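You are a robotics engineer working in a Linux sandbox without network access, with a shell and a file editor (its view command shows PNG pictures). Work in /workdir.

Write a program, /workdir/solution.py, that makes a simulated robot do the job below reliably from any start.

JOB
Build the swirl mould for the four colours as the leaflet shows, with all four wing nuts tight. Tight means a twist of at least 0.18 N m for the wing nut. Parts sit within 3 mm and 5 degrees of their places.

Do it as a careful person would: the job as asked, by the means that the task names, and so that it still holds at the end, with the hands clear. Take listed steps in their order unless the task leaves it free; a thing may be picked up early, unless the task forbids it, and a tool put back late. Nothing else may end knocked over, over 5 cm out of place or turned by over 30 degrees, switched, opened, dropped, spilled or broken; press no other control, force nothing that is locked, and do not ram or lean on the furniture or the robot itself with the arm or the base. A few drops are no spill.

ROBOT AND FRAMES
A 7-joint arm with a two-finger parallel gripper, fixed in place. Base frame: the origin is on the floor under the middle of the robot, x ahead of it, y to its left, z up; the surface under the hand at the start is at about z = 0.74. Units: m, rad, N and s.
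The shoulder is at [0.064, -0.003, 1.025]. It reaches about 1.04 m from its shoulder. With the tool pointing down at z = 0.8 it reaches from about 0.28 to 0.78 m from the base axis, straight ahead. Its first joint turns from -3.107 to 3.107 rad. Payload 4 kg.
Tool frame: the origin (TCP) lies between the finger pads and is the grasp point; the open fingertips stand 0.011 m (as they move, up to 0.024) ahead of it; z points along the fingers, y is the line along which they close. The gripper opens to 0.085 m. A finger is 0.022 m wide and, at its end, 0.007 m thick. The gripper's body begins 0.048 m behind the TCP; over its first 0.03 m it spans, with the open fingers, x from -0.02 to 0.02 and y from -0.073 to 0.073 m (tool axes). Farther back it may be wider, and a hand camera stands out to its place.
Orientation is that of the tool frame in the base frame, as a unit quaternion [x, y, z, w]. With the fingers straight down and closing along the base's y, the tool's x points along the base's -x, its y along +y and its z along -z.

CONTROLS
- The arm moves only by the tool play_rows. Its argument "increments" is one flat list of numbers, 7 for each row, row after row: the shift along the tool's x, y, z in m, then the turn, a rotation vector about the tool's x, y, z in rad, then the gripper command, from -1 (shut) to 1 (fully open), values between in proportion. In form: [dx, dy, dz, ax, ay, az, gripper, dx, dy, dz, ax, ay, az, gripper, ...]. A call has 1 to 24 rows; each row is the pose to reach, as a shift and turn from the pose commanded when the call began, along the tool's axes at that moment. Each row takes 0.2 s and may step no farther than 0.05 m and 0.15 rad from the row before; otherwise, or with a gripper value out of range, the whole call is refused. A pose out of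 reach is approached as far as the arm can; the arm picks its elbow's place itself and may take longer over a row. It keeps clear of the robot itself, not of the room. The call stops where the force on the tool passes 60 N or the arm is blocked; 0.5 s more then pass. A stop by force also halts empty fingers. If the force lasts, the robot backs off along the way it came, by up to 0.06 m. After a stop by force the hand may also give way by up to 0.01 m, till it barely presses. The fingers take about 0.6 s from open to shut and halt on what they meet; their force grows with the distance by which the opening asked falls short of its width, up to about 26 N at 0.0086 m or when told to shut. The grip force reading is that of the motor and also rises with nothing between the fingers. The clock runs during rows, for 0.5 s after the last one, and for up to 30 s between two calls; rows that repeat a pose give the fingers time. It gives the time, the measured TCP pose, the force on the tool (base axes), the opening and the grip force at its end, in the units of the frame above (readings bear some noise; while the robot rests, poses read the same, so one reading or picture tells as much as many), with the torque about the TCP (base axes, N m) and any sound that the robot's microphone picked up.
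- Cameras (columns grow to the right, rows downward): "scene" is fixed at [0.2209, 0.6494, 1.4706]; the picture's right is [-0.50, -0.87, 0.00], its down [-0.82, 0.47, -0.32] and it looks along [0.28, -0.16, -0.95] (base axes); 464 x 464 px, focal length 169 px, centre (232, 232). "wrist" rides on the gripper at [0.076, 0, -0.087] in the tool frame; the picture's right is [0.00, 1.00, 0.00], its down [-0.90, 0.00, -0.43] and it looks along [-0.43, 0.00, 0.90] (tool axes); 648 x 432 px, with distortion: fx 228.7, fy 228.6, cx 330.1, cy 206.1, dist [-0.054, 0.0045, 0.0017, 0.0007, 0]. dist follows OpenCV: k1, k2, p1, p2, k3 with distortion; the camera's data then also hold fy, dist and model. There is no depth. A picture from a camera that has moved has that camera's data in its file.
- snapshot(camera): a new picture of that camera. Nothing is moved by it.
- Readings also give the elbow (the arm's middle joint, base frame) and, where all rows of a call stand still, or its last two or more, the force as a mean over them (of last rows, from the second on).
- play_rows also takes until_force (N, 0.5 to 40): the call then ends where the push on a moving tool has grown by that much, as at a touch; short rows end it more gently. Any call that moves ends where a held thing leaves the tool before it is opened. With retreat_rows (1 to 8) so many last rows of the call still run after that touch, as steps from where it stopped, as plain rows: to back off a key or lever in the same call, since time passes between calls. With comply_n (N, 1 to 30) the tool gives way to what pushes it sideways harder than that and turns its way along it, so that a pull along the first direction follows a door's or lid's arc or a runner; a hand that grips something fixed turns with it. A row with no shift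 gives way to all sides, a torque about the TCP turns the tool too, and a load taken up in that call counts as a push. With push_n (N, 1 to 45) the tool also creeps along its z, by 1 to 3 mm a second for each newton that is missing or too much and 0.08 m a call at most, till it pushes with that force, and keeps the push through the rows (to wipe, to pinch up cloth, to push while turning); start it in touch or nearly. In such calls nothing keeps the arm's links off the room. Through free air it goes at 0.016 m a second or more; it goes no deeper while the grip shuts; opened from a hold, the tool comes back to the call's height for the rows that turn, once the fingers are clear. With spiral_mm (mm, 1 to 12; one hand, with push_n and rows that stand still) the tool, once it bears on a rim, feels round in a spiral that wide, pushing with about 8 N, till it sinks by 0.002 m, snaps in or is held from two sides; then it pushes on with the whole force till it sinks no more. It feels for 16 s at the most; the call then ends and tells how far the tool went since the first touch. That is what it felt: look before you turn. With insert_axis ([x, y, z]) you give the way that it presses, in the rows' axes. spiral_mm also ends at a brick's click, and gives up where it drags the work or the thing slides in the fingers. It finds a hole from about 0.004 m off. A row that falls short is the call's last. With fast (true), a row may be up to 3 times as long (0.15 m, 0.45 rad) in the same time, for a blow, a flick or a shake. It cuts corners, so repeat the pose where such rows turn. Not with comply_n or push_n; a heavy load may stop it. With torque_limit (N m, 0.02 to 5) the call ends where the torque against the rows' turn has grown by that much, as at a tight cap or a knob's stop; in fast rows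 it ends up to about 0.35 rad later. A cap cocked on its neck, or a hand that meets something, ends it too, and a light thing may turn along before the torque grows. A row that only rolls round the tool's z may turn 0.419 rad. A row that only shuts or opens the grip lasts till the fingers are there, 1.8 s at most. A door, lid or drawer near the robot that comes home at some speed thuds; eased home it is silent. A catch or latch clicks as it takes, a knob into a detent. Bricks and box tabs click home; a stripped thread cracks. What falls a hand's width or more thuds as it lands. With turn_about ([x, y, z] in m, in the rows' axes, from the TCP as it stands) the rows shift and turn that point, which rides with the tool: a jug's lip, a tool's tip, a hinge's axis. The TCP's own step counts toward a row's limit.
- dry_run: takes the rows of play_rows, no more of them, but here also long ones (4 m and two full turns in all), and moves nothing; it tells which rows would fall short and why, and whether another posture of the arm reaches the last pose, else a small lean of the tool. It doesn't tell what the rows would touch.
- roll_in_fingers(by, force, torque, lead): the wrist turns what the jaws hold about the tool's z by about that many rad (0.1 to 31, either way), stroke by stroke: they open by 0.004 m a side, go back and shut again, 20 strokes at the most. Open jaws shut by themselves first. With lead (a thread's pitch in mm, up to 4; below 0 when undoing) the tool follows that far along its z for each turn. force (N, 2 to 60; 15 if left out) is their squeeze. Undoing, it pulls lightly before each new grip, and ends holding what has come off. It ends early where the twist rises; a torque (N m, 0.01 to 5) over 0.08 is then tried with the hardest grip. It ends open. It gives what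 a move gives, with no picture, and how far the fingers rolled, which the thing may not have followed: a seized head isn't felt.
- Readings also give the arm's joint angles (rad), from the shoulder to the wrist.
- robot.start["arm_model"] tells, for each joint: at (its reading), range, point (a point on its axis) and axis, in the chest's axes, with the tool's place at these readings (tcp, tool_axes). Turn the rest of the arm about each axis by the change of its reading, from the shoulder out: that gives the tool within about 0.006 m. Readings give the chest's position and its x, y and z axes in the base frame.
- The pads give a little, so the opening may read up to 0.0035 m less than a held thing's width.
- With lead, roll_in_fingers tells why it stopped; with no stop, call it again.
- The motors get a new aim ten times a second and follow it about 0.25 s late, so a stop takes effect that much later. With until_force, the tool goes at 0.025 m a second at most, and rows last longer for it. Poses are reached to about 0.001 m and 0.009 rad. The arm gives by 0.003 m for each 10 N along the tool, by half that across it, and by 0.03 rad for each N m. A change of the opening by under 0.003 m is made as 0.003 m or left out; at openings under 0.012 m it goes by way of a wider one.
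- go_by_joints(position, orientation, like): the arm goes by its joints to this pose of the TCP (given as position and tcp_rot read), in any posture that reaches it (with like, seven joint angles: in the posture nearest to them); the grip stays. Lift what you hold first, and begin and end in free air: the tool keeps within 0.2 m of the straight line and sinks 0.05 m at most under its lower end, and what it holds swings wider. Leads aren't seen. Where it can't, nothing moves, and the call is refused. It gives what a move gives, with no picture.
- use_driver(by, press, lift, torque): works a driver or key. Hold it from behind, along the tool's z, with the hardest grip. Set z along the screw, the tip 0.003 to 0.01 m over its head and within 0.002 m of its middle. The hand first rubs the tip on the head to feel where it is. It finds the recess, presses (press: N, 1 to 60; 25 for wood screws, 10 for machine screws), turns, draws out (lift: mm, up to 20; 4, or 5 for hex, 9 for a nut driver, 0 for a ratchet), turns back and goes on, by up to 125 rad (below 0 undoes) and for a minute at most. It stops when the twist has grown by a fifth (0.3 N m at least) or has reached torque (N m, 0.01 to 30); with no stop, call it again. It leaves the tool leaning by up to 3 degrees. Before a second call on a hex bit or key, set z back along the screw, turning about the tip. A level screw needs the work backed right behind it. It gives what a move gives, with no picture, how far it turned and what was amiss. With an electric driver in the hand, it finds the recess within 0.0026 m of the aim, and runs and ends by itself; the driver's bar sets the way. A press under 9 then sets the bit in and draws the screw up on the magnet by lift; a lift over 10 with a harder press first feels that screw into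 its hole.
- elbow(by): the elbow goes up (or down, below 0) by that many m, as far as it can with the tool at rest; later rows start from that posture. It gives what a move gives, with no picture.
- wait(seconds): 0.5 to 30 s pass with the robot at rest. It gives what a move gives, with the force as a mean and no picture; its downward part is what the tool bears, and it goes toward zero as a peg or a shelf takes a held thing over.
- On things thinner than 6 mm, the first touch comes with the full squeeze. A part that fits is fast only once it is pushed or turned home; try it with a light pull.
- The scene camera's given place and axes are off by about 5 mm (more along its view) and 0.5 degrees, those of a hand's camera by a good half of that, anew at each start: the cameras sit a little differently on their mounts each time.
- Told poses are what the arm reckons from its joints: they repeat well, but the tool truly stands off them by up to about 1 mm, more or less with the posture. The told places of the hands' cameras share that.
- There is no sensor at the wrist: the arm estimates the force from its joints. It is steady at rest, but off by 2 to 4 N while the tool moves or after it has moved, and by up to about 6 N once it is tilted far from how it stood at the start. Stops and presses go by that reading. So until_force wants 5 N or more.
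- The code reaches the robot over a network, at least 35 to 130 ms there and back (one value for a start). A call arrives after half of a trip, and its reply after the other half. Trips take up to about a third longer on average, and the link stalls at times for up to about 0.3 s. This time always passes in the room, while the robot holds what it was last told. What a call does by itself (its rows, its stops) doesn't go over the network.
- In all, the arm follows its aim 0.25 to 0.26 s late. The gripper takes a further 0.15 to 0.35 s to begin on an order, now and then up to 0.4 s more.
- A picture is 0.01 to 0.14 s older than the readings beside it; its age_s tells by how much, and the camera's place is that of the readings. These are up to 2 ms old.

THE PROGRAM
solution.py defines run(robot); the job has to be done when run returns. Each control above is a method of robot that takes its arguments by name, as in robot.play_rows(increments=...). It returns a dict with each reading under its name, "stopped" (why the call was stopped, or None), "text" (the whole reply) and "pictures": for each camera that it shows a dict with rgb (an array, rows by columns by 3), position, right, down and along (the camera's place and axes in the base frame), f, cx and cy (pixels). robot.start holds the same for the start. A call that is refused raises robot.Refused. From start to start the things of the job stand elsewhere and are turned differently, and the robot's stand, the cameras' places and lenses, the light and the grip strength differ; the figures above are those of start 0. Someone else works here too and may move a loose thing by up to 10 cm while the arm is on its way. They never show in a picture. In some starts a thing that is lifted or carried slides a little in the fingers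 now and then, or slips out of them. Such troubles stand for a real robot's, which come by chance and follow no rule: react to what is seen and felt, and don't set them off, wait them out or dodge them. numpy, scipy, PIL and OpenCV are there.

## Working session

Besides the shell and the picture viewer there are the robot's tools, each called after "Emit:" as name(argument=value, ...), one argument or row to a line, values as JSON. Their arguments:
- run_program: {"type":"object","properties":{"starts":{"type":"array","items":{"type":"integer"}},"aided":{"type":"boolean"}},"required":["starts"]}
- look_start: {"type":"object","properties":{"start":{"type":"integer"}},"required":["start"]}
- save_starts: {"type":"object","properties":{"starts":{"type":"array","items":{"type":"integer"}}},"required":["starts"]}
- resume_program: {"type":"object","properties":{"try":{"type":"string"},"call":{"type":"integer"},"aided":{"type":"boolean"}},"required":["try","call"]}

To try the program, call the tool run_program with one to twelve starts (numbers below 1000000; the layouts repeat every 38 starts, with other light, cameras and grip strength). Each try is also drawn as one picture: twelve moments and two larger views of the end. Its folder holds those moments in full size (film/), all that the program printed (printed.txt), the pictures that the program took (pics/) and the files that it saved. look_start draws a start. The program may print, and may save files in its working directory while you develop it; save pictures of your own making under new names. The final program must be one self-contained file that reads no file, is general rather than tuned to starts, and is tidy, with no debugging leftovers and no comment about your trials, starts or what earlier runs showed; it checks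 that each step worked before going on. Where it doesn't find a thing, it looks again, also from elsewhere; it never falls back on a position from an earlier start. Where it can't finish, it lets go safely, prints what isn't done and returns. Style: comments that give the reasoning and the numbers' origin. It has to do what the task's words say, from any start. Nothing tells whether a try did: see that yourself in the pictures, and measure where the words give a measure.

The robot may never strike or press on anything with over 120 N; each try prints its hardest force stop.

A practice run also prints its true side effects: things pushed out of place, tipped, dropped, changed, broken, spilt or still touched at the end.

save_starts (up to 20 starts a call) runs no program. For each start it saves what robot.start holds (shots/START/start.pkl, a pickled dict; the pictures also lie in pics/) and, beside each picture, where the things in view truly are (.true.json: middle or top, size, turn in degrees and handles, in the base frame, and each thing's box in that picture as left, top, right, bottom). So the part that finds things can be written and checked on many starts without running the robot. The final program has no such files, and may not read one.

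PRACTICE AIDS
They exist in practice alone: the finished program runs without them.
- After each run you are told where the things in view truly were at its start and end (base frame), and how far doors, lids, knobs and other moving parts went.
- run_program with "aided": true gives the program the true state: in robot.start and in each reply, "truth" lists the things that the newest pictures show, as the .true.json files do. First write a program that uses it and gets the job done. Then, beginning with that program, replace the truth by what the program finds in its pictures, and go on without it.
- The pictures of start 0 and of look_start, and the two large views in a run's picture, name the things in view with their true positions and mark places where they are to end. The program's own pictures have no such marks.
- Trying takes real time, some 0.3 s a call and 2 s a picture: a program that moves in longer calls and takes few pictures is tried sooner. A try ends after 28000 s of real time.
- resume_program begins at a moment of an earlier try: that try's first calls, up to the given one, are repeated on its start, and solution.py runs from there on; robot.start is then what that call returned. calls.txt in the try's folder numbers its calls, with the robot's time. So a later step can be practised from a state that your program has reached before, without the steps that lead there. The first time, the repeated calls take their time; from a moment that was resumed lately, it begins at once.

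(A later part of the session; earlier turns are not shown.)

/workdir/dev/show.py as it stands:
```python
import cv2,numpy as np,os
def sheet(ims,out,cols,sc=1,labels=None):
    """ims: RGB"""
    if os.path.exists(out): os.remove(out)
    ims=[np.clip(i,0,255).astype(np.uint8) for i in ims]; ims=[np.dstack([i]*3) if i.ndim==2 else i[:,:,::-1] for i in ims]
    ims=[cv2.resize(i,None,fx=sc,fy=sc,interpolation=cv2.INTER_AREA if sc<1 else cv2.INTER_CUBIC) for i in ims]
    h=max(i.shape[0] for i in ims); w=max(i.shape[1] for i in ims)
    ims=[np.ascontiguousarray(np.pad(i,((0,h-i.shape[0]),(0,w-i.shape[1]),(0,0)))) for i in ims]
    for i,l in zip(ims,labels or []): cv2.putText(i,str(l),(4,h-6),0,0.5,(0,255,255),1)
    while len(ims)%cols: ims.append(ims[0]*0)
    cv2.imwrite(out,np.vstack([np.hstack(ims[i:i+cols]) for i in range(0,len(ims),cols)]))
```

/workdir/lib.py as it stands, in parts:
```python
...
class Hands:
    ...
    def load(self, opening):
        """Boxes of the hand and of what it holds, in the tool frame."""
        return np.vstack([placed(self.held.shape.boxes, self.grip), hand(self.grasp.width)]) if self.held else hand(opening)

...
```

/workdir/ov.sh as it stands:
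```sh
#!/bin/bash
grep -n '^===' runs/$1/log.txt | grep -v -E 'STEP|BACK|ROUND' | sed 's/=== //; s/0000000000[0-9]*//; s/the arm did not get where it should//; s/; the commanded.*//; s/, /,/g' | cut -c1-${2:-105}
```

Emit:
run_program(
  starts=[76,77,79,81,83,87,90,93,95,104,107,111],
  aided=true,
)

```text
start 76: the program ran to its end; ended at 1649 s after 826 calls; force stops 0; side effects: none; picture: runs/030_start76/film.png
truly, at the start (base frame, m): mould base middle [0.511, 0.451, 0.796], turned 126.0 degrees; brass pin middle [0.208, 0.469, 0.798], turned -52.0 degrees; long mould wall middle [0.077, 0.659, 0.782], turned 15.0 degrees; long mould wall middle [0.215, 0.617, 0.783], turned 45.0 degrees; slotted mould end middle [0.155, 0.504, 0.783], turned 38.0 degrees; slotted mould end middle [0.273, 0.596, 0.783], turned 38.0 degrees; divider middle [0.642, 0.13, 0.796], turned 45.0 degrees; divider middle [0.669, 0.103, 0.796], turned -135.0 degrees; divider middle [0.696, 0.076, 0.796], turned 45.0 degrees; spacer comb middle [0.342, 0.305, 0.754], turned 164.0 degrees; clamp bar middle [0.605, 0.266, 0.76], turned -45.0 degrees; clamp bar middle [0.651, 0.22, 0.76], turned -45.0 degrees; wing nut middle [0.391, 0.164, 0.747], turned 158.0 degrees; wing nut middle [0.574, 0.161, 0.755], turned -156.0 degrees; wing nut middle [0.404, 0.219, 0.747], turned 117.0 degrees; wing nut middle [0.466, 0.27, 0.747], turned -92.0 degrees
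truly, at the end (base frame, m): mould base middle [0.485, 0.428, 0.796], turned 129.0 degrees; brass pin middle [0.445, 0.395, 0.798], turned 52.0 degrees; brass pin middle [0.526, 0.46, 0.798], turned 141.0 degrees; long mould wall middle [0.445, 0.395, 0.795], turned -51.0 degrees; long mould wall middle [0.526, 0.46, 0.795], turned 129.0 degrees; slotted mould end middle [0.417, 0.514, 0.795], turned -141.0 degrees; slotted mould end middle [0.554, 0.342, 0.795], turned 39.0 degrees; divider middle [0.469, 0.415, 0.808], turned -51.0 degrees; divider middle [0.502, 0.441, 0.808], turned -51.0 degrees; divider middle [0.486, 0.427, 0.808], turned 128.0 degrees; spacer comb middle [0.486, 0.428, 0.828], turned -141.0 degrees; clamp bar middle [0.407, 0.526, 0.834], turned -51.0 degrees; clamp bar middle [0.564, 0.33, 0.834], turned -51.0 degrees; wing nut middle [0.524, 0.297, 0.848], turned 167.0 degrees; wing nut middle [0.605, 0.362, 0.848], turned 174.0 degrees; wing nut middle [0.366, 0.493, 0.848], turned 95.0 degrees
The mould is built and its four nuts are tight.

start 77: the simulator could not run this start; take another

start 79: the program ran to its end; ended at 1732 s after 901 calls; force stops 0; side effects: none; picture: runs/030_start79/film.png
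truly, at the start (base frame, m): mould base middle [0.532, 0.408, 0.796], turned -41.0 degrees; brass pin middle [0.229, 0.396, 0.798], turned -40.0 degrees; brass pin middle [0.267, 0.442, 0.798], turned -40.0 degrees; long mould wall middle [0.132, 0.693, 0.781], turned -84.0 degrees; long mould wall middle [0.206, 0.564, 0.783], turned 50.0 degrees; slotted mould end middle [0.208, 0.465, 0.783], turned 50.0 degrees; slotted mould end middle [0.304, 0.581, 0.783], turned 50.0 degrees; divider middle [0.677, 0.095, 0.796], turned 45.0 degrees; divider middle [0.704, 0.068, 0.796], turned -135.0 degrees; divider middle [0.731, 0.041, 0.796], turned 45.0 degrees; spacer comb middle [0.355, 0.282, 0.754], turned -77.0 degrees; clamp bar middle [0.641, 0.23, 0.76], turned -45.0 degrees; clamp bar middle [0.687, 0.184, 0.76], turned -45.0 degrees; wing nut middle [0.79, -0.021, 0.747], turned 75.0 degrees; wing nut middle [0.598, 0.115, 0.755], turned 100.0 degrees; wing nut middle [0.846, 0.076, 0.747], turned -116.0 degrees
truly, at the end (base frame, m): mould base middle [0.522, 0.396, 0.796], turned -46.0 degrees; brass pin middle [0.56, 0.431, 0.798], turned -161.0 degrees; long mould wall middle [0.56, 0.431, 0.795], turned 134.0 degrees; long mould wall middle [0.484, 0.36, 0.795], turned -46.0 degrees; slotted mould end middle [0.447, 0.476, 0.795], turned -136.0 degrees; slotted mould end middle [0.599, 0.316, 0.795], turned 43.0 degrees; divider middle [0.523, 0.396, 0.808], turned 133.0 degrees; divider middle [0.538, 0.411, 0.808], turned -47.0 degrees; divider middle [0.507, 0.382, 0.808], turned -47.0 degrees; spacer comb middle [0.522, 0.396, 0.828], turned 44.0 degrees; clamp bar middle [0.436, 0.487, 0.834], turned 133.0 degrees; clamp bar middle [0.609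, 0.305, 0.834], turned -47.0 degrees; wing nut middle [0.398, 0.451, 0.848], turned 12.0 degrees; wing nut middle [0.473, 0.523, 0.848], turned 35.0 degrees; wing nut middle [0.647, 0.34, 0.848], turned 155.0 degrees; mould wall board middle [0.229, 0.545, 0.756], turned -40.0 degrees
Setback: the arm did not get where it should (stopped in row 3: the held thing left the tool; the commanded pose is now the measured one).
The mould is built and its four nuts are tight.

start 81: the program ran to its end; ended at 1598 s after 787 calls; force stops 0; side effects: none; picture: runs/030_start81/film.png
truly, at the start (base frame, m): mould base middle [0.779, 0.013, 0.796], turned -96.0 degrees; brass pin middle [0.518, 0.216, 0.798], turned -88.0 degrees; brass pin middle [0.578, 0.218, 0.798], turned -88.0 degrees; long mould wall middle [0.752, 0.547, 0.775], turned 28.0 degrees; long mould wall middle [0.628, 0.345, 0.783], turned 2.0 degrees; slotted mould end middle [0.555, 0.277, 0.783], turned 2.0 degrees; slotted mould end middle [0.705, 0.283, 0.783], turned 2.0 degrees; divider middle [0.646, -0.312, 0.796], turned 0.0 degrees; divider middle [0.646, -0.35, 0.796], turned -180.0 degrees; divider middle [0.646, -0.388, 0.796], turned 0.0 degrees; spacer comb middle [0.659, 0.427, 0.762], turned -170.0 degrees; clamp bar middle [0.716, -0.19, 0.76], turned -90.0 degrees; clamp bar middle [0.716, -0.255, 0.76], turned -90.0 degrees; wing nut middle [0.596, 0.134, 0.747], turned -85.0 degrees; wing nut middle [0.628, -0.252, 0.755], turned -108.0 degrees; wing nut middle [0.505, -0.045, 0.747], turned 50.0 degrees
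truly, at the end (base frame, m): mould base middle [0.667, 0.015, 0.796], turned -93.0 degrees; brass pin middle [0.719, 0.012, 0.798], turned 165.0 degrees; brass pin middle [0.615, 0.018, 0.798], turned -81.0 degrees; long mould wall middle [0.719, 0.012, 0.795], turned 87.0 degrees; long mould wall middle [0.615, 0.017, 0.795], turned -93.0 degrees; slotted mould end middle [0.673, 0.125, 0.795], turned 177.0 degrees; slotted mould end middle [0.661, -0.095, 0.795], turned -3.0 degrees; divider middle [0.646, 0.016, 0.808], turned -93.0 degrees; divider middle [0.688, 0.014, 0.808], turned -93.0 degrees; divider middle [0.667, 0.014, 0.808], turned 87.0 degrees; spacer comb middle [0.668, 0.014, 0.828], turned 177.0 degrees; clamp bar middle [0.675, 0.14, 0.834], turned -93.0 degrees; clamp bar middle [0.661, -0.11, 0.834], turned -93.0 degrees; wing nut middle [0.608, -0.108, 0.848], turned 41.0 degrees; wing nut middle [0.712, -0.114, 0.848], turned 80.0 degrees; divider board middle [0.646, -0.285, 0.753], turned -90.0 degrees
The mould is built and its four nuts are tight.

start 83: the program did not end by itself; ended at 53 s after 37 calls; force stops 0; side effects: none; picture: runs/030_start83/film.png
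truly, at the start (base frame, m): mould base middle [0.566, 0.446, 0.796], turned -41.0 degrees; brass pin middle [0.252, 0.424, 0.798], turned -43.0 degrees; brass pin middle [0.293, 0.468, 0.798], turned -43.0 degrees; long mould wall middle [0.152, 0.773, 0.775], turned 36.0 degrees; long mould wall middle [0.239, 0.593, 0.783], turned 47.0 degrees; slotted mould end middle [0.235, 0.494, 0.783], turned 47.0 degrees; slotted mould end middle [0.338, 0.604, 0.783], turned 47.0 degrees; divider middle [0.715, 0.137, 0.796], turned 43.0 degrees; divider middle [0.742, 0.109, 0.796], turned -137.0 degrees; divider middle [0.768, 0.082, 0.796], turned 43.0 degrees; spacer comb middle [0.415, 0.573, 0.762], turned 33.0 degrees; clamp bar middle [0.682, 0.274, 0.76], turned -47.0 degrees; clamp bar middle [0.727, 0.226, 0.76], turned -47.0 degrees; wing nut middle [0.397, 0.218, 0.747], turned 39.0 degrees; wing nut middle [0.392, 0.392, 0.747], turned 142.0 degrees; wing nut middle [0.465, 0.122, 0.747], turned 158.0 degrees
truly, at the end (base frame, m): mould base middle [0.566, 0.446, 0.796], turned -41.0 degrees; brass pin middle [0.252, 0.424, 0.798], turned -43.0 degrees; long mould wall middle [0.152, 0.773, 0.775], turned 36.0 degrees; long mould wall middle [0.239, 0.593, 0.783], turned 47.0 degrees; slotted mould end middle [0.235, 0.494, 0.783], turned 47.0 degrees; slotted mould end middle [0.338, 0.604, 0.783], turned 47.0 degrees; divider middle [0.715, 0.137, 0.796], turned 43.0 degrees; divider middle [0.742, 0.109, 0.796], turned -137.0 degrees; divider middle [0.768, 0.082, 0.796], turned 43.0 degrees; spacer comb middle [0.415, 0.573, 0.762], turned 33.0 degrees; clamp bar middle [0.682, 0.274, 0.76], turned -47.0 degrees; clamp bar middle [0.727,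 0.226, 0.76], turned -47.0 degrees; mould wall board middle [0.261, 0.573, 0.756], turned -43.0 degrees

start 87: the simulator could not run this start; take another

start 90: the program ran to its end; ended at 2041 s after 917 calls; force stops 0; side effects: none; picture: runs/030_start90/film.png
truly, at the start (base frame, m): mould base middle [0.506, 0.49, 0.796], turned 41.0 degrees; brass pin middle [0.233, 0.491, 0.798], turned -51.0 degrees; brass pin middle [0.28, 0.529, 0.798], turned -51.0 degrees; long mould wall middle [0.139, 0.705, 0.783], turned 61.0 degrees; long mould wall middle [0.244, 0.661, 0.783], turned 39.0 degrees; slotted mould end middle [0.226, 0.563, 0.783], turned 39.0 degrees; slotted mould end middle [0.343, 0.657, 0.783], turned 39.0 degrees; divider middle [0.716, 0.21, 0.796], turned 47.0 degrees; divider middle [0.743, 0.184, 0.796], turned -133.0 degrees; divider middle [0.771, 0.158, 0.796], turned 47.0 degrees; spacer comb middle [0.341, 0.584, 0.762], turned -134.0 degrees; clamp bar middle [0.674, 0.345, 0.76], turned -43.0 degrees; clamp bar middle [0.722, 0.3, 0.76], turned -43.0 degrees; wing nut middle [0.64, 0.213, 0.758], turned -48.0 degrees; wing nut middle [0.536, 0.178, 0.755], turned 82.0 degrees; wing nut middle [0.328, 0.383, 0.747], turned 170.0 degrees
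truly, at the end (base frame, m): mould base middle [0.439, 0.409, 0.796], turned -5.0 degrees; brass pin middle [0.444, 0.461, 0.798], turned 154.0 degrees; brass pin middle [0.434, 0.357, 0.798], turned -173.0 degrees; long mould wall middle [0.434, 0.357, 0.795], turned -5.0 degrees; long mould wall middle [0.444, 0.461, 0.795], turned 175.0 degrees; slotted mould end middle [0.329, 0.417, 0.795], turned -95.0 degrees; slotted mould end middle [0.549, 0.399, 0.795], turned 85.0 degrees; divider middle [0.438, 0.387, 0.808], turned 175.0 degrees; divider middle [0.439, 0.408, 0.808], turned -5.0 degrees; divider middle [0.441, 0.429, 0.808], turned 175.0 degrees; spacer comb middle [0.439, 0.409, 0.828], turned -95.0 degrees; clamp bar middle [0.564, 0.398, 0.834], turned -5.0 degrees; clamp bar middle [0.314, 0.42, 0.834], turned -5.0 degrees; wing nut middle [0.569, 0.45, 0.848], turned -25.0 degrees; wing nut middle [0.309, 0.368, 0.848], turned -175.0 degrees; wing nut middle [0.56, 0.347, 0.848], turned 102.0 degrees
Setback: the arm did not get where it should (stopped in row 5: the held thing left the tool; the commanded pose is now the measured one).
The mould is built and its four nuts are tight.

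start 93: the simulator could not run this start; take another

start 95: the program ran to its end; ended at 1800 s after 819 calls; force stops 0; side effects: none; picture: runs/030_start95/film.png
truly, at the start (base frame, m): mould base middle [0.54, 0.312, 0.796], turned 48.0 degrees; brass pin middle [0.313, 0.309, 0.798], turned -39.0 degrees; brass pin middle [0.35, 0.356, 0.798], turned -39.0 degrees; long mould wall middle [0.214, 0.64, 0.775], turned 42.0 degrees; long mould wall middle [0.287, 0.476, 0.783], turned 51.0 degrees; slotted mould end middle [0.291, 0.377, 0.783], turned 51.0 degrees; slotted mould end middle [0.384, 0.495, 0.783], turned 51.0 degrees; divider middle [0.748, 0.024, 0.796], turned 45.0 degrees; divider middle [0.775, -0.003, 0.796], turned -135.0 degrees; divider middle [0.802, -0.03, 0.796], turned 45.0 degrees; spacer comb middle [0.393, 0.175, 0.754], turned 161.0 degrees; clamp bar middle [0.711, 0.16, 0.76], turned -45.0 degrees; clamp bar middle [0.757, 0.114, 0.76], turned -45.0 degrees; wing nut middle [0.575, -0.032, 0.748], turned -48.0 degrees; mould wall board middle [0.31, 0.458, 0.756], turned -39.0 degrees
truly, at the end (base frame, m): mould base middle [0.521, 0.299, 0.796], turned 38.0 degrees; brass pin middle [0.553, 0.258, 0.798], turned 131.0 degrees; brass pin middle [0.489, 0.34, 0.798], turned 89.0 degrees; long mould wall middle [0.489, 0.34, 0.795], turned -142.0 degrees; long mould wall middle [0.553, 0.258, 0.795], turned 38.0 degrees; slotted mould end middle [0.434, 0.231, 0.795], turned -52.0 degrees; slotted mould end middle [0.607, 0.366, 0.795], turned 128.0 degrees; divider middle [0.533, 0.282, 0.808], turned -142.0 degrees; divider middle [0.508, 0.316, 0.808], turned -142.0 degrees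; divider middle [0.52, 0.298, 0.808], turned 38.0 degrees; spacer comb middle [0.521, 0.299, 0.828], turned 128.0 degrees; clamp bar middle [0.423, 0.22, 0.834], turned -142.0 degrees; clamp bar middle [0.62, 0.376, 0.834], turned -142.0 degrees; wing nut middle [0.454, 0.18, 0.848], turned 151.0 degrees; wing nut middle [0.39, 0.262, 0.848], turned -3.0 degrees; wing nut middle [0.588, 0.418, 0.848], turned 28.0 degrees
The mould is built and its four nuts are tight.

start 104: the program ran to its end; ended at 1944 s after 891 calls; force stops 0; side effects: none; picture: runs/030_start104/film.png
truly, at the start (base frame, m): mould base middle [0.514, 0.327, 0.796], turned -54.0 degrees; long mould wall middle [0.1, 0.635, 0.78], turned 92.0 degrees; long mould wall middle [0.193, 0.5, 0.783], turned 46.0 degrees; slotted mould end middle [0.187, 0.401, 0.783], turned 46.0 degrees; slotted mould end middle [0.292, 0.508, 0.783], turned 46.0 degrees; divider middle [0.677, 0.024, 0.796], turned 45.0 degrees; divider middle [0.704, -0.003, 0.796], turned -135.0 degrees; divider middle [0.731, -0.03, 0.796], turned 45.0 degrees; spacer comb middle [0.39, 0.522, 0.761], turned -158.0 degrees; clamp bar middle [0.641, 0.16, 0.76], turned -45.0 degrees; clamp bar middle [0.687, 0.114, 0.76], turned -45.0 degrees; wing nut middle [0.515, 0.15, 0.747], turned 171.0 degrees; wing nut middle [0.629, 0.04, 0.755], turned 167.0 degrees; wing nut middle [0.358, 0.155, 0.747], turned 160.0 degrees; wing nut middle [0.861, -0.066, 0.747], turned 112.0 degrees; divider board middle [0.658, 0.043, 0.753], turned -45.0 degrees
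truly, at the end (base frame, m): mould base middle [0.513, 0.326, 0.796], turned -54.0 degrees; brass pin middle [0.47, 0.295, 0.798], turned 42.0 degrees; brass pin middle [0.555, 0.356, 0.798], turned -99.0 degrees; long mould wall middle [0.555, 0.357, 0.795], turned 126.0 degrees; long mould wall middle [0.47, 0.295, 0.795], turned -54.0 degrees; slotted mould end middle [0.449, 0.416, 0.795], turned -144.0 degrees; slotted mould end middle [0.578, 0.237, 0.795], turned 36.0 degrees; divider middle [0.531, 0.339, 0.808], turned 126.0 degrees; divider middle [0.513, 0.327, 0.808], turned -54.0 degrees; divider middle [0.497, 0.315, 0.808], turned 126.0 degrees; spacer comb middle [0.513, 0.326, 0.828], turned -144.0 degrees; clamp bar middle [0.44, 0.429, 0.834], turned -54.0 degrees; clamp bar middle [0.587, 0.224, 0.834], turned -54.0 degrees; wing nut middle [0.544, 0.193, 0.848], turned 158.0 degrees; wing nut middle [0.481, 0.458, 0.848], turned 52.0 degrees; wing nut middle [0.397, 0.398, 0.848], turned 23.0 degrees
Setback: the fingers missed the nut.
The mould is built and its four nuts are tight.

start 107: the program ran to its end; ended at 105 s after 87 calls; force stops 0; side effects: none; picture: runs/030_start107/film.png
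truly, at the start (base frame, m): mould base middle [0.52, 0.395, 0.796], turned 64.0 degrees; brass pin middle [0.261, 0.397, 0.798], turned -44.0 degrees; brass pin middle [0.302, 0.441, 0.798], turned -44.0 degrees; long mould wall middle [0.132, 0.668, 0.78], turned 82.0 degrees; long mould wall middle [0.25, 0.567, 0.783], turned 46.0 degrees; slotted mould end middle [0.245, 0.468, 0.783], turned 46.0 degrees; slotted mould end middle [0.348, 0.576, 0.783], turned 46.0 degrees; divider middle [0.746, 0.105, 0.796], turned 46.0 degrees; divider middle [0.774, 0.079, 0.796], turned -134.0 degrees; divider middle [0.801, 0.052, 0.796], turned 46.0 degrees; spacer comb middle [0.439, 0.563, 0.762], turned -154.0 degrees; clamp bar middle [0.708, 0.24, 0.76], turned -44.0 degrees; clamp bar middle [0.754, 0.195, 0.76], turned -44.0 degrees; wing nut middle [0.678, 0.328, 0.747], turned 146.0 degrees; wing nut middle [0.694, 0.093, 0.755], turned 36.0 degrees; wing nut middle [0.525, 0.111, 0.747], turned -71.0 degrees
truly, at the end (base frame, m): mould base middle [0.52, 0.395, 0.796], turned 64.0 degrees; brass pin middle [0.261, 0.397, 0.798], turned -44.0 degrees; brass pin middle [0.302, 0.441, 0.798], turned -44.0 degrees; long mould wall middle [0.132, 0.668, 0.78], turned 82.0 degrees; long mould wall middle [0.25, 0.567, 0.783], turned 46.0 degrees; slotted mould end middle [0.245, 0.468, 0.783], turned 46.0 degrees; slotted mould end middle [0.348, 0.576, 0.783], turned 46.0 degrees; divider middle [0.746, 0.105, 0.796], turned 46.0 degrees; divider middle [0.774, 0.079, 0.796], turned -134.0 degrees; divider middle [0.801, 0.052, 0.796], turned 46.0 degrees; spacer comb middle [0.439, 0.563, 0.762], turned -154.0 degrees; clamp bar middle [0.708, 0.24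, 0.76], turned -44.0 degrees; clamp bar middle [0.754, 0.195, 0.76], turned -44.0 degrees; wing nut middle [0.694, 0.093, 0.755], turned 36.0 degrees; wing nut middle [0.525, 0.111, 0.747], turned -71.0 degrees; mould wall board middle [0.271, 0.546, 0.756], turned -44.0 degrees
Setback: the arm did not get where it should (it fell short).
Setback: the arm did not get where it should (it fell short).
Setback: the arm did not get where it should (it fell short).
Setback: the arm did not get where it should (it fell short).
Setback: the arm did not get where it should (it fell short).
Setback: the arm did not get where it should (it fell short).
Setback: the arm did not get where it should (it fell short).
Setback: the arm did not get where it should (it fell short).
Setback: the arm did not get where it should (it fell short).
Not done: 2 wall(s) to put in, 2 pin(s) to put in, 2 end(s) to put in, 3 divider(s) to put in, 1 comb(s) to put in, 2 bar(s) to put in, 4 nut(s) to put in.

start 111: the program ran to its end; ended at 3340 s after 1409 calls; force stops 0; side effects: swirl nut2 on the floor; picture: runs/030_start111/film.png
truly, at the start (base frame, m): mould base middle [0.47, 0.38, 0.796], turned 22.0 degrees; brass pin middle [0.179, 0.415, 0.798], turned -49.0 degrees; brass pin middle [0.224, 0.455, 0.798], turned -49.0 degrees; long mould wall middle [0.079, 0.658, 0.781], turned -169.0 degrees; long mould wall middle [0.184, 0.585, 0.783], turned 41.0 degrees; slotted mould end middle [0.17, 0.487, 0.783], turned 41.0 degrees; slotted mould end middle [0.283, 0.585, 0.783], turned 41.0 degrees; divider middle [0.642, 0.13, 0.796], turned 45.0 degrees; divider middle [0.669, 0.103, 0.796], turned -135.0 degrees; divider middle [0.696, 0.076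, 0.796], turned 45.0 degrees; spacer comb middle [0.346, 0.488, 0.751], turned 36.0 degrees; clamp bar middle [0.605, 0.266, 0.76], turned -45.0 degrees; clamp bar middle [0.651, 0.22, 0.76], turned -45.0 degrees; wing nut middle [0.456, 0.094, 0.749], turned 142.0 degrees; wing nut middle [0.571, 0.153, 0.755], turned -160.0 degrees; wing nut middle [0.346, 0.225, 0.747], turned 27.0 degrees
truly, at the end (base frame, m): mould base middle [0.456, 0.365, 0.796], turned 21.0 degrees; brass pin middle [0.475, 0.317, 0.798], turned -81.0 degrees; brass pin middle [0.438, 0.414, 0.798], turned -29.0 degrees; long mould wall middle [0.437, 0.414, 0.795], turned -159.0 degrees; long mould wall middle [0.475, 0.317, 0.795], turned 21.0 degrees; slotted mould end middle [0.559, 0.405, 0.795], turned 111.0 degrees; slotted mould end middle [0.353, 0.325, 0.795], turned -69.0 degrees; divider middle [0.463, 0.345, 0.808], turned 21.0 degrees; divider middle [0.448, 0.385, 0.808], turned 21.0 degrees; divider middle [0.457, 0.365, 0.808], turned -159.0 degrees; spacer comb middle [0.456, 0.365, 0.828], turned -69.0 degrees; clamp bar middle [0.574, 0.41, 0.834], turned 21.0 degrees; clamp bar middle [0.339, 0.321, 0.834], turned 21.0 degrees; wing nut middle [0.593, 0.362, 0.848], turned 168.0 degrees; wing nut middle [0.556, 0.459, 0.848], turned 177.0 degrees; wing nut middle [0.357, 0.272, 0.848], turned 177.0 degrees
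Setback: the arm did not get where it should (stopped in row 5: the held thing left the tool; the commanded pose is now the measured one).
Setback: the pin slipped out of the fingers.
Setback: the comb is not where it was.
Setback: the nut is not where it was.
Setback: the nut is not where it was.
Setback: no nut is found that can be taken.
Setback: no nut is found that can be taken.
Setback: no nut is found that can be taken.
Setback: no nut is found that can be taken.
Setback: no nut is found that can be taken.
Setback: the nut is not where it was.
Setback: no nut is found that can be taken.
Setback: no nut is found that can be taken.
Setback: the nut is not where it was.
Not done: 1 nut(s) to put in.
```

```bash
cd /workdir; ls runs | grep 030; ls -la runs/030_start83 runs/030_start77 2>&1 | head -40; cat runs/030_start83/printed.txt; tail -12 runs/030_start83/log.txt | cut -c1-200; tail -3 runs/030_start83/calls.txt; dmesg 2>/dev/null | tail -5; free -m
```

```text
030_start104
030_start107
030_start111
030_start76
030_start77
030_start79
030_start81
030_start83
030_start87
030_start90
030_start93
030_start95
runs/030_start77:
total 180
drwxr-xr-x  4 agent agent   4096 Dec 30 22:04 .
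drwxr-xr-x 93 agent agent   4096 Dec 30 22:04 ..
drwxr-xr-x  2 agent agent   4096 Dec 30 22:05 .link
-rw-r--r--  1 agent agent  32401 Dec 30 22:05 fits.pkl
-rw-r--r--  1 agent agent   2829 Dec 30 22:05 log.txt
drwxr-xr-x  2 agent agent   4096 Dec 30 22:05 pics
-rw-r--r--  1 agent agent      0 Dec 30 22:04 printed.txt
-rw-r--r--  1 agent agent 129412 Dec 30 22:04 solution.py

runs/030_start83:
total 1080
drwxr-xr-x  4 agent agent   4096 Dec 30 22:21 .
drwxr-xr-x 93 agent agent   4096 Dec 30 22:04 ..
-rw-r--r--  1 agent agent    674 Jan  1  1970 calls.txt
drwxr-xr-x  2 agent agent   4096 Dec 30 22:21 film
-rw-r--r--  1 agent agent 917085 Jan  1  1970 film.png
-rw-r--r--  1 agent agent  31338 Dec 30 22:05 fits.pkl
-rw-r--r--  1 agent agent   3544 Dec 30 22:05 log.txt
drwxr-xr-x  2 agent agent   4096 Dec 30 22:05 pics
-rw-r--r--  1 agent agent      0 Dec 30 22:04 printed.txt
-rw-r--r--  1 agent agent 129412 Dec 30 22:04 solution.py
#26 play_rows 11  t=39.5 p=[0.6611, 0.1479, 1.0505] F=[0.8, -0.8, -0.7] M=[0.07, 0.23, 0.13] op=0.0853 ff=0.1 j3=0.417  
#27 elbow 0 {'by': 0.2} t=40.4 p=[0.6611, 0.1479, 1.0506] F=[0.7, -0.7, -0.6] M=[0.07, 0.22, 0.15] op=0.0853 ff=0.1 j3=0.417  {'out of reach, approached as far as the arm can': 'row 1'}
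#28 snapshot
#29 elbow 0 {'by': 0.2} t=41.4 p=[0.6611, 0.1479, 1.0506] F=[0.7, -0.7, -0.6] M=[0.06, 0.23, 0.14] op=0.0853 ff=0.0 j3=0.417  {'out of reach, approached as far as the arm can': 'row 1'}
#30 play_rows 11  t=44.1 p=[0.5703, 0.3519, 1.0509] F=[0.9, -0.7, -0.5] M=[0.1, 0.27, 0.06] op=0.0853 ff=0.0 j3=0.342  
#31 snapshot
#32 play_rows 11  t=47.0 p=[0.4114, 0.5102, 1.0511] F=[2.4, 0.8, -0.4] M=[-0.13, 0.49, 0.1] op=0.0853 ff=0.0 j3=0.274  
#33 snapshot
#34 play_rows 11  t=50.0 p=[0.2074, 0.6016, 1.05] F=[1.1, 0.5, -1.2] M=[-0.09, 0.3, 0.06] op=0.0853 ff=0.0 j3=0.201  
#35 snapshot
#36 play_rows 9  t=52.5 p=[0.0416, 0.6191, 1.0501] F=[3.2, 0.9, 0.0] M=[-0.22, 0.64, 0.1] op=0.0853 ff=0.0 j3=0.147  
#37 snapshot
35 50.1 s snapshot
36 52.5 s play_rows
37 52.6 s snapshot
               total        used        free      shared  buff/cache   available
Mem:            3984         348        3485          13         387        3636
Swap:              0           0           0
```

```bash
cd /workdir; ./ov.sh 030_start107 | head -20; grep -n -m1 TROUBLE runs/030_start107/log.txt; grep -v -E 'fit |snapshot' runs/030_start107/log.txt | grep -B12 -A14 -m1 TROUBLE | cut -c1-260
```

```text
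22:TROUBLE  (it fell short)
41:TROUBLE  (it fell short)
48:TROUBLE  (it fell short)
55:TROUBLE  (it fell short)
74:TROUBLE  (it fell short)
81:TROUBLE  (it fell short)
88:TROUBLE  (it fell short)
107:TROUBLE  (it fell short)
114:TROUBLE  (it fell short)
22:=== TROUBLE the arm did not get where it should (it fell short)
#5 play_rows 6  t=9.5 p=[0.477, -0.052, 1.0499] F=[-0.3, 1.5, -1.3] M=[-0.18, 0.06, 0.19] op=0.0852 ff=0.0 j3=2.236  
#6 elbow 0 {'by': 0.2} t=10.9 p=[0.477, -0.0518, 1.0501] F=[1.6, 1.0, -3.1] M=[-0.08, 0.41, 0.18] op=0.0852 ff=0.0 j3=2.428  {'out of reach, approached as far as the arm can': 'row 1'}
#8 elbow 0 {'by': 0.2} t=11.9 p=[0.477, -0.0519, 1.05] F=[1.6, 1.0, -3.1] M=[-0.07, 0.4, 0.18] op=0.0852 ff=0.1 j3=2.428  {'out of reach, approached as far as the arm can': 'row 1'}
#9 play_rows 9  t=14.3 p=[0.4679, 0.1011, 1.0498] F=[0.5, -0.4, -1.4] M=[-0.02, 0.11, 0.23] op=0.0852 ff=0.0 j3=2.295  
#10 elbow 0 {'by': 0.2} t=15.6 p=[0.4683, 0.1009, 1.0501] F=[0.9, 0.0, -0.9] M=[-0.16, 0.17, 0.08] op=0.0852 ff=0.1 j3=2.576  {'out of reach, approached as far as the arm can': 'row 1'}
#12 elbow 0 {'by': 0.2} t=16.6 p=[0.4682, 0.1009, 1.05] F=[0.9, 0.0, -0.9] M=[-0.18, 0.17, 0.07] op=0.0852 ff=0.1 j3=2.576  {'out of reach, approached as far as the arm can': 'row 1'}
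#13 play_rows 9  t=19.0 p=[0.4052, 0.2383, 1.0496] F=[0.7, 0.7, -1.2] M=[-0.03, 0.2, 0.08] op=0.0852 ff=0.1 j3=2.021  
#14 elbow 0 {'by': 0.2} t=20.1 p=[0.4053, 0.2381, 1.0497] F=[0.0, -0.3, -2.3] M=[0.12, 0.15, 0.17] op=0.0852 ff=0.1 j3=2.138  {'out of reach, approached as far as the arm can': 'row 1'}
#16 elbow 0 {'by': 0.2} t=21.2 p=[0.4053, 0.2381, 1.0497] F=[0.1, -0.3, -2.3] M=[0.13, 0.17, 0.18] op=0.0852 ff=0.2 j3=2.138  {'out of reach, approached as far as the arm can': 'row 1'}
#17 play_rows 9  t=23.1 p=[0.3479, 0.3052, 1.0509] F=[1.0, -0.3, -2.4] M=[0.02, 0.26, 0.21] op=0.0852 ff=0.0 j3=1.56  {'out of reach, approached as far as the arm can': 'row 5 (row 5: joint 1 at its end (1 is at the shoulder); short by 0.007 m and 0.017 rad)'}
#18 play_rows 2  t=24.1 p=[0.348, 0.3051, 1.0508] F=[0.4, -0.4, -2.2] M=[0.03, 0.2, 0.22] op=0.0852 ff=0.0 j3=1.564  
#19 play_rows 3  t=24.9 p=[0.3466, 0.3067, 1.0517] F=[1.5, 0.4, -3.0] M=[-0.22, 0.28, 0.28] op=0.0852 ff=0.1 j3=1.566  {'out of reach, approached as far as the arm can': 'row 1 (row 1: joint 1 at its end (1 is at the shoulder); short by 0.03 m and 0.07 rad)'}
=== TROUBLE the arm did not get where it should (it fell short)
=== BACK call 19
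=== ROUND call 19
#20 elbow 0 {'by': 0.2} t=25.9 p=[0.3465, 0.3066, 1.0513] F=[1.9, 1.3, -1.3] M=[-0.27, 0.42, 0.23] op=0.0852 ff=0.1 j3=1.66  {'out of reach, approached as far as the arm can': 'row 1'}
#21 play_rows 14  t=29.3 p=[0.4804, 0.0004, 1.0486] F=[2.9, 1.8, -2.5] M=[-0.2, 0.37, 0.2] op=0.0852 ff=0.0 j3=1.682  
#22 elbow 0 {'by': 0.2} t=31.8 p=[0.4803, 0.0006, 1.0494] F=[1.7, 0.8, -1.2] M=[-0.2, 0.4, 0.15] op=0.0852 ff=0.1 j3=2.548  {'out of reach, approached as far as the arm can': 'row 1'}
#24 elbow 0 {'by': 0.2} t=32.7 p=[0.4802, 0.0005, 1.0492] F=[1.7, 0.8, -1.2] M=[-0.21, 0.39, 0.15] op=0.0852 ff=0.0 j3=2.548  {'out of reach, approached as far as the arm can': 'row 1'}
#25 play_rows 9  t=35.1 p=[0.4525, 0.1487, 1.0498] F=[2.0, 0.9, -0.9] M=[-0.15, 0.28, 0.37] op=0.0852 ff=0.1 j3=2.215  
#26 elbow 0 {'by': 0.2} t=36.3 p=[0.4525, 0.1488, 1.0501] F=[0.6, 0.4, -1.6] M=[-0.07, 0.04, 0.27] op=0.0852 ff=0.1 j3=2.424  {'out of reach, approached as far as the arm can': 'row 1'}
#28 elbow 0 {'by': 0.2} t=37.3 p=[0.4525, 0.1489, 1.0501] F=[0.6, 0.5, -1.6] M=[-0.07, 0.04, 0.27] op=0.0852 ff=0.0 j3=2.423  {'out of reach, approached as far as the arm can': 'row 1'}
#29 play_rows 9  t=39.6 p=[0.3733, 0.2787, 1.0501] F=[-0.3, 0.8, -1.2] M=[-0.19, 0.03, 0.0] op=0.0852 ff=0.1 j3=1.969  
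#30 elbow 0 {'by': 0.2} t=40.5 p=[0.3734, 0.2786, 1.0502] F=[-0.4, 0.9, -1.2] M=[-0.2, 0.0, 0.0] op=0.0852 ff=0.1 j3=1.969  {'out of reach, approached as far as the arm can': 'row 1'}
#32 elbow 0 {'by': 0.2} t=41.5 p=[0.3734, 0.2786, 1.0502] F=[-0.4, 0.8, -1.1] M=[-0.19, 0.01, 0.0] op=0.0852 ff=0.2 j3=1.969  {'out of reach, approached as far as the arm can': 'row 1'}
#33 play_rows 9  t=43.1 p=[0.3462, 0.3061, 1.0511] F=[0.9, 1.1, -0.6] M=[-0.23, 0.12, 0.18] op=0.0852 ff=0.1 j3=1.534  {'out of reach, approached as far as the arm can': 'row 4 (row 4: joint 1 at its end (1 is at the shoulder); short by 0.018 m and 0.035 rad)'
#34 play_rows 2  t=44.1 p=[0.3463, 0.3061, 1.0511] F=[1.0, 1.2, -0.5] M=[-0.25, 0.13, 0.18] op=0.0852 ff=0.0 j3=1.536  
```

```bash
cd /workdir; head -8 runs/030_start107/log.txt | cut -c1-250; python - <<'EOF'
import pickle,glob,numpy as np
for i in range(38):
    d=pickle.load(open(f'/workdir/shots/{i}/start.pkl','rb'))
    if abs(d['joint angles'][2])>0.3: print(i,d['joint angles'],d['position'],d['tcp_rot'])
EOF
for f in runs/0[12]*/log.txt; do echo $f $(grep -o 'j3=[-0-9.]*' $f | cut -c4- | awk '{a=$1<0?-$1:$1; if(a>m)m=a} END{print m}'); done | awk '$2>1.0' | tail -20
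```

```text
=== BACK call 0
=== ROUND call 0
#1 play_rows 15  t=3.6 p=[0.4276, -0.0133, 1.0559] F=[0.9, 0.1, 0.1] M=[-0.17, 0.11, 0.12] op=0.0852 ff=0.0 j3=1.78  
#2 snapshot
#3 snapshot
#4 elbow 0 {'by': 0.2} t=7.8 p=[0.4277, -0.0127, 1.0559] F=[0.3, -1.0, -0.9] M=[0.29, 0.14, 0.07] op=0.0852 ff=0.1 j3=2.147  {'out of reach, approached as far as the arm can': 'row 1'}
#5 play_rows 6  t=9.5 p=[0.477, -0.052, 1.0499] F=[-0.3, 1.5, -1.3] M=[-0.18, 0.06, 0.19] op=0.0852 ff=0.0 j3=2.236  
#6 elbow 0 {'by': 0.2} t=10.9 p=[0.477, -0.0518, 1.0501] F=[1.6, 1.0, -3.1] M=[-0.08, 0.41, 0.18] op=0.0852 ff=0.0 j3=2.428  {'out of reach, approached as far as the arm can': 'row 1'}
2 [0.67, 0.675, 1.412, 1.658, -0.677, 1.403, -2.309] [0.4897, -0.0668, 0.9835] [-0.001, 1.0, 0.0, 0.0]
5 [-0.485, 0.461, 0.335, 1.283, -0.148, 1.421, -2.334] [0.4438, -0.3135, 1.0438] [0.0, 1.0, 0.0, 0.0]
6 [0.038, 0.288, -0.602, 1.513, 0.164, 1.391, 2.491] [0.4186, 0.1907, 1.0645] [0.0, 1.0, 0.0, 0.0]
10 [0.284, 0.499, -0.382, 1.382, 0.185, 1.297, 2.468] [0.4852, 0.2451, 1.0019] [0.0, 1.0, 0.001, 0.0]
11 [0.042, 0.281, -0.583, 1.494, 0.155, 1.414, 2.51] [0.4199, 0.1869, 1.0722] [0.0, 1.0, 0.0, 0.0]
13 [-0.14, 0.335, -0.782, 1.67, 0.251, 1.239, 2.443] [0.416, 0.1693, 1.0131] [0.0, 1.0, -0.002, 0.001]
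14 [-0.597, 0.75, -1.614, 1.588, 0.752, 1.585, 2.122] [0.4484, 0.1019, 1.0369] [0.001, 1.0, 0.001, 0.002]
19 [0.262, 0.433, 0.81, 1.445, -0.312, 1.398, -2.587] [0.5021, -0.1183, 1.0395] [0.0, 1.0, -0.001, 0.0]
21 [-0.421, 0.62, -0.942, 1.389, 0.499, 1.379, 2.616] [0.5408, 0.0547, 1.0043] [0.0, 1.0, 0.001, 0.0]
25 [-0.358, 0.295, -1.0, 1.555, 0.25, 1.429, 2.482] [0.4089, 0.1473, 1.0766] [0.001, 1.0, 0.0, 0.0]
27 [-0.675, 0.562, -1.464, 1.45, 0.559, 1.614, 2.4] [0.4516, 0.0706, 1.0925] [0.001, 1.0, 0.0, 0.0]
28 [-0.77, 0.471, -1.466, 1.576, 0.469, 1.518, 2.429] [0.4198, 0.0727, 1.0797] [0.0, 1.0, 0.0, 0.0]
29 [-0.274, 0.344, -0.764, 1.635, 0.248, 1.262, 2.606] [0.445, 0.1145, 1.0186] [0.0, 1.0, 0.0, 0.0]
30 [-0.66, 0.435, -1.115, 1.59, 0.396, 1.367, 2.641] [0.4579, 0.0409, 1.0378] [0.0, 1.0, 0.0, 0.0]
33 [0.309, 0.475, -0.368, 1.297, 0.168, 1.4, 2.473] [0.4829, 0.2493, 1.038] [0.001, 1.0, 0.0, 0.0]
34 [-0.529, 0.445, -1.11, 1.609, 0.408, 1.342, 2.503] [0.451, 0.0906, 1.0286] [0.001, 1.0, 0.0, 0.001]
36 [-0.773, 0.646, -1.578, 1.45, 0.651, 1.67, 2.41] [0.4589, 0.0305, 1.0902] [0.001, 1.0, -0.001, 0.001]
37 [-0.361, 0.401, -1.002, 1.531, 0.342, 1.395, 2.477] [0.447, 0.1317, 1.0521] [0.0, 1.0, 0.0, 0.001]
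runs/024_start52/log.txt 1.031
runs/025_start1/log.txt 1.312
runs/025_start3/log.txt 1.199
runs/025_start8/log.txt 1.236
runs/026_start58/log.txt 1.114
runs/026_start59/log.txt 1.096
runs/026_start61/log.txt 1.189
runs/026_start62/log.txt 1.049
runs/027_start15/log.txt 1.354
runs/027_start16/log.txt 1.353
runs/027_start26/log.txt 1.096
runs/027_start27/log.txt 1.101
runs/027_start32/log.txt 1.108
runs/029_start20/log.txt 1.148
runs/029_start21/log.txt 1.176
runs/029_start23/log.txt 1.136
runs/029_start24/log.txt 1.134
runs/029_start36/log.txt 1.588
runs/029_start37/log.txt 1.117
runs/029_start64/log.txt 1.6
```

Emit:
save_starts(
  starts=[107,112,113,114,115,116,117,118,119,120,121,122,123,124,125,126,127,128,129,130],
)

```text
shots/107: start.pkl, pics/000_scene.true.json, pics/000_wrist.true.json
shots/112: start.pkl, pics/000_scene.true.json, pics/000_wrist.true.json
shots/113: start.pkl, pics/000_scene.true.json, pics/000_wrist.true.json
shots/114: start.pkl, pics/000_scene.true.json, pics/000_wrist.true.json
shots/115: start.pkl, pics/000_scene.true.json, pics/000_wrist.true.json
shots/116: start.pkl, pics/000_scene.true.json, pics/000_wrist.true.json
shots/117: start.pkl, pics/000_scene.true.json, pics/000_wrist.true.json
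shots/118: start.pkl, pics/000_scene.true.json, pics/000_wrist.true.json
shots/119: start.pkl, pics/000_scene.true.json, pics/000_wrist.true.json
shots/120: start.pkl, pics/000_scene.true.json, pics/000_wrist.true.json
shots/121: start.pkl, pics/000_scene.true.json, pics/000_wrist.true.json
shots/122: start.pkl, pics/000_scene.true.json, pics/000_wrist.true.json
shots/123: start.pkl, pics/000_scene.true.json, pics/000_wrist.true.json
shots/124: start.pkl, pics/000_scene.true.json, pics/000_wrist.true.json
shots/125: start.pkl, pics/000_scene.true.json, pics/000_wrist.true.json
shots/126: start.pkl, pics/000_scene.true.json, pics/000_wrist.true.json
shots/127: start.pkl, pics/000_scene.true.json, pics/000_wrist.true.json
shots/128: start.pkl, pics/000_scene.true.json, pics/000_wrist.true.json
shots/129: start.pkl, pics/000_scene.true.json, pics/000_wrist.true.json
shots/130: start.pkl, pics/000_scene.true.json, pics/000_wrist.true.json
```

```bash
cd /workdir; cat dev/data.py | head -80; ./ov.sh 030_start111 | sed -n '1,200p' | grep -n -E 'TROUBLE|STOCK|nut' | head -70
```

```text
import sys,pickle; sys.path.insert(0,'/workdir'); sys.path.insert(0,'/workdir/dev')
from lib import *
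import lib
from show import sheet
np.set_printoptions(suppress=True,linewidth=200,precision=3)
KIND={'mould base':BASE,'brass pin':PIN,'long mould wall':WALL,'slotted mould end':END,'divider':DIVIDER,'spacer comb':COMB,'clamp bar':BAR,'wing nut':NUT,'divider board':DIVIDER_BOARD,'mould wall board':WALL_BOARD,'swirl mould leaflet':LEAFLET}
def true_pose(t):
    s=KIND[t['name']]; T=pose(t['centre'],(0,0,t['yaw']*DEG))
    if s is BAR: T=T@turn_z(np.pi/2)
    if s is LEAFLET: return at_height(T,0.74)@shift(0,-0.0965,0.003)@turn_x(55*DEG)
    if t['tilt']>45: T=T@turn_x(np.pi/2)
    return T@shift(z=-t['size'][2]/2)
def tcp_of(r): return pose(r['position'],Rotation.from_quat(r['tcp_rot']).as_rotvec())
def load(i):
    d=pickle.load(open(f'/workdir/data/s{i}.pkl','rb'))
    M=inv(tcp_of(d['start']))@camera_place(d['start']['pictures']['wrist'])
    pics=[Picture(x['pic'],tcp_of(x['reply']),x['reply']['opening'],M) for x in d['data']]
    th=[(KIND[t['name']],true_pose(t),t) for t in d['truth'] if t['name'] in KIND]
    return pics,th,M,d
def draw(pic,items,others=None,sc=2,col=(255,255,0)):
    im=cv2.resize(pic.rgb,None,fx=sc,fy=sc,interpolation=cv2.INTER_CUBIC).clip(0,255).astype(np.uint8)
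    for k,it in enumerate(items):
        s,T=it[:2]
        o=np.vstack([NO_BOXES]+[placed(x[0].boxes,x[1]) for j,x in enumerate(items) if j!=k])
        P,_=seen_edges(s,T,pic,o)
        for u in (pic.project(carry(T,P))+0.5)*sc-0.5: cv2.circle(im,(int(u[0]*16),int(u[1]*16)),12,col,-1,cv2.LINE_AA,4)
    return im
def wire(im,pic,boxes,sc=2,col=(255,0,0)):
    for b in boxes:
        c=corners(b[None])
        for i,j in itertools.combinations(range(8),2):
            if bin(i^j).count('1')==1:
                u=(pic.project(np.linspace(c[i],c[j],6))+0.5)*sc-0.5
                if pic.inside(u/sc,-100).all(): cv2.polylines(im,[(u*16).astype(np.int32)],False,col,1,cv2.LINE_AA,4)
    return im
def things(i):
    import json
    th={}
    for c in ('scene','wrist'):
        for t in json.load(open(f'/workdir/shots/{i}/pics/000_{c}.true.json'))['things']:
            th[(t['name'],tuple(t['centre']))]=t
    return [(KIND[t['name']],true_pose(t),t) for t in th.values() if t['name'] in KIND]
COL={'base':(150,150,160),'wall':(255,255,255),'pin':(255,200,0),'end':(255,100,160),'divider':(0,200,200),'comb':(120,90,60),'bar':(200,200,255),'nut':(255,60,60),'leaflet':(200,200,120)}
def topview(items,extra=(),sc=500,x0=-0.25,y0=-0.55,n=1.5):
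    im=np.zeros((int(n*sc),int(n*sc),3),np.uint8)
    px=lambda P:(np.c_[(y0+n-P[:,1])*sc,(x0+n-P[:,0])*sc]*16).astype(np.int32)
    cv2.circle(im,tuple(int(v) for v in px(SHOULDER[None])[0]),int(0.70*sc*16),(0,90,0),1,cv2.LINE_AA,4)
    for boxes,col in [(placed(it[0].boxes,it[1]),COL.get(it[0].name,(70,90,130))) for it in items]+list(extra):
        for b in boxes: cv2.polylines(im,[cv2.convexHull(px(corners(b[None])))],True,col,1,cv2.LINE_AA,4)
    return im
def table_from_scene(st):
    sc=st['pictures']['scene']
    p=Picture(sc,np.eye(4),0.085,camera_place(sc))
    xs=np.arange(-0.8,1.5,0.005); X,Y=np.meshgrid(xs,xs)
    px=p.project(np.dstack([X,Y,0*X+TABLE])); o=sample(p.rgb,px)*p.inside(px)[...,None]
    l=np.log(o+4); a=l[...,0]-l[...,1]; b=l[...,1]-l[...,2]
    m=((a>0.08)&(a<0.6)&(b>0.15)&(b<0.75)).astype(np.uint8)
    m=cv2.morphologyEx(m,cv2.MORPH_OPEN,np.ones((5,5)))
    n,lab,stt,c=cv2.connectedComponentsWithStats(cv2.dilate(m,np.ones((9,9))))
    k=1+np.argmax(stt[1:,4])
    pts=np.c_[X[(lab==k)&(m>0)],Y[(lab==k)&(m>0)]].astype(np.float32)
    r=cv2.minAreaRect(pts); ang=round(r[2]%90/45)%2*45*DEG
    u=np.array([np.cos(ang),np.sin(ang)]); v=np.array([-u[1],u[0]])
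    far=np.percentile(pts@u,99.8); right=np.percentile(pts@v,0.3)
    return pose((*((far-0.4)*u+(right+0.66)*v),TABLE),(0,0,ang)),np.array([0.4,0.66])
def true_world(i):
    import os
    st=pickle.load(open(f'/workdir/shots/{i}/start.pkl','rb'))
    w=World(table_from_scene(st)[0]); th=things(i)
    if os.path.exists(f'/workdir/data/w{i}.pkl'): w.table,c,_=pickle.load(open(f'/workdir/data/w{i}.pkl','rb')); w.clutter=np.vstack([NO_BOXES]+[placed(box((-12,12),(-12,12),(0,30)),pose(p)) for p in c[::4]])
    if os.path.exists(f'/workdir/data/s{i}.pkl'):
        for x in load(i)[1]:
            if not any(y[0] is x[0] and np.linalg.norm(np.subtract(x[2]['centre'],y[2]['centre']))<0.004 for y in th): th.append(x)
    w.things=[Thing(s,T) for s,T,t in th]
    def frame(P,Q):
        P=np.array(P)*MM; Q=np.array(Q); a=heading(Q[1]-Q[0])-heading(P[1]-P[0])
        T=turn_z(a); return moved(T,(*(Q.mean(0)[:2]-carry(T,(*P.mean(0),0))[:2]),TABLE))
    side=lambda t:t.pose[:3,3]@w.table[:3,1]; depth=lambda t:t.pose[:3,3]@w.table[:3,0]
    if not w.all_of(WALL_BOARD): w.things.append(Thing(WALL_BOARD,frame([(35,-75),(35,75)],[t.pose[:3,3] for t in sorted(w.all_of(END),key=depth)])))
    if not w.all_of(DIVIDER_BOARD): w.things.append(Thing(DIVIDER_BOARD,frame([(103,0),(27,0)],[t.pose[:3,3] for t in sorted(w.all_of(DIVIDER),key=side)[::2]])))
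1:35:STOCK complete
2:44:holds nut 100 err=[-0.4,0.8,0.3] tilt 90/90 yaw 27.0/-152.2
3:45:take nut lean 20 52 w 0.0346 open 0.0566 0.0566 cost 1.66
5:58:TROUBLE  (stopped in row 5: the held thing left the tool
6:97:STOCK complete
17:308:TROUBLE the pin slipped out of the fingers
18:374:STOCK nut:3
32:692:TROUBLE the comb is not where it was
33:727:STOCK complete
45:882:TROUBLE the nut is not where it was
46:918:STOCK complete
47:926:TROUBLE the nut is not where it was
48:989:STOCK nut:3
53:1101:holds nut 66 err=[1.0,-1.1,0.3] tilt 90/90 yaw -160.0/-160.0
54:1102:take nut lean 30 60 w 0.0346 open 0.0566 0.0566 cost 2.18
55:1148:nut s=0.82 n=133 [0.5,0.3,4.9] [-0.2,0.1,23.4]
56:1155:nut s=0.83 n=121 [0.0,-0.0,4.3] [-0.3,0.1,24.3]
57:1225:nut s=0.73 n=138 [-0.2,0.6,2.4] [0.1,-0.0,154.5]
58:1234:holds nut 80 err=[-0.3,-0.4,-0.6] tilt 82/83 yaw 142.0/-38.3
59:1235:take nut lean 11 10 w 0.0103 open 0.0323 0.0323 cost 1.2
61:1262:holds nut 204 err=[-0.4,-0.6,0.3] tilt 90/90 yaw 133.0/-46.6
62:1263:take nut lean 20 70 w 0.0346 open 0.0566 0.0566 cost 2.12
63:1310:nut s=0.70 n=145 [0.4,0.0,5.7] [0.0,0.2,0.2]
64:1317:nut s=0.69 n=121 [-0.1,0.0,3.9] [-0.2,0.3,0.3]
65:1387:nut s=0.76 n=142 [-0.1,0.8,1.5] [0.0,0.3,147.3]
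66:1396:holds nut 48 err=[0.0,1.2,0.3] tilt 90/90 yaw 24.0/22.8
67:1397:take nut lean 20 20 w 0.0103 open 0.0323 0.0323 cost 1.34
69:1426:holds nut 188 err=[-0.6,-0.2,0.3] tilt 90/92 yaw 133.0/132.7
70:1427:take nut lean 22 70 w 0.0346 open 0.0566 0.0566 cost 2.66
71:1478:nut s=0.79 n=141 [0.0,-0.0,6.2] [-0.0,0.0,18.7]
72:1486:nut s=0.85 n=121 [-0.0,0.2,6.5] [0.1,0.2,19.8]
73:1556:nut s=0.76 n=140 [-0.5,0.4,0.1] [0.0,0.1,156.2]
74:1558:TROUBLE no nut is found that can be taken
75:1591:STOCK complete
76:1601:holds nut 8 err=[250.7,96.4,-64.0] tilt 0/138 yaw 168.0/28.8
77:1602:holds nut 0 err=[250.7,96.4,-64.0] tilt 0/138 yaw 168.0/28.8
78:1603:TROUBLE no nut is found that can be taken
79:1668:STOCK nut:3
80:1670:TROUBLE no nut is found that can be taken
81:1702:STOCK complete
82:1711:holds nut 0 err=[270.3,120.4,-90.3] tilt 0/138 yaw 168.0/28.7
83:1712:holds nut 0 err=[270.3,120.4,-90.3] tilt 0/138 yaw 168.0/28.7
84:1713:TROUBLE no nut is found that can be taken
85:1780:STOCK nut:3
86:1782:TROUBLE no nut is found that can be taken
87:1818:STOCK complete
88:1827:holds nut 4 err=[256.2,102.4,-69.3] tilt 0/143 yaw 168.0/27.9
89:1828:take nut lean 56 60 w 0.0103 open 0.0323 0.0323 cost 4.64
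90:1835:TROUBLE the nut is not where it was
91:1870:STOCK complete
92:1879:holds nut 0 err=[261.8,110.0,-82.4] tilt 0/139 yaw 168.0/-151.0
93:1880:holds nut 0 err=[261.8,110.0,-82.4] tilt 0/139 yaw 168.0/-151.0
94:1881:TROUBLE no nut is found that can be taken
95:1941:STOCK nut:3
96:1943:TROUBLE no nut is found that can be taken
97:2001:STOCK complete
98:2010:TROUBLE the nut is not where it was
```

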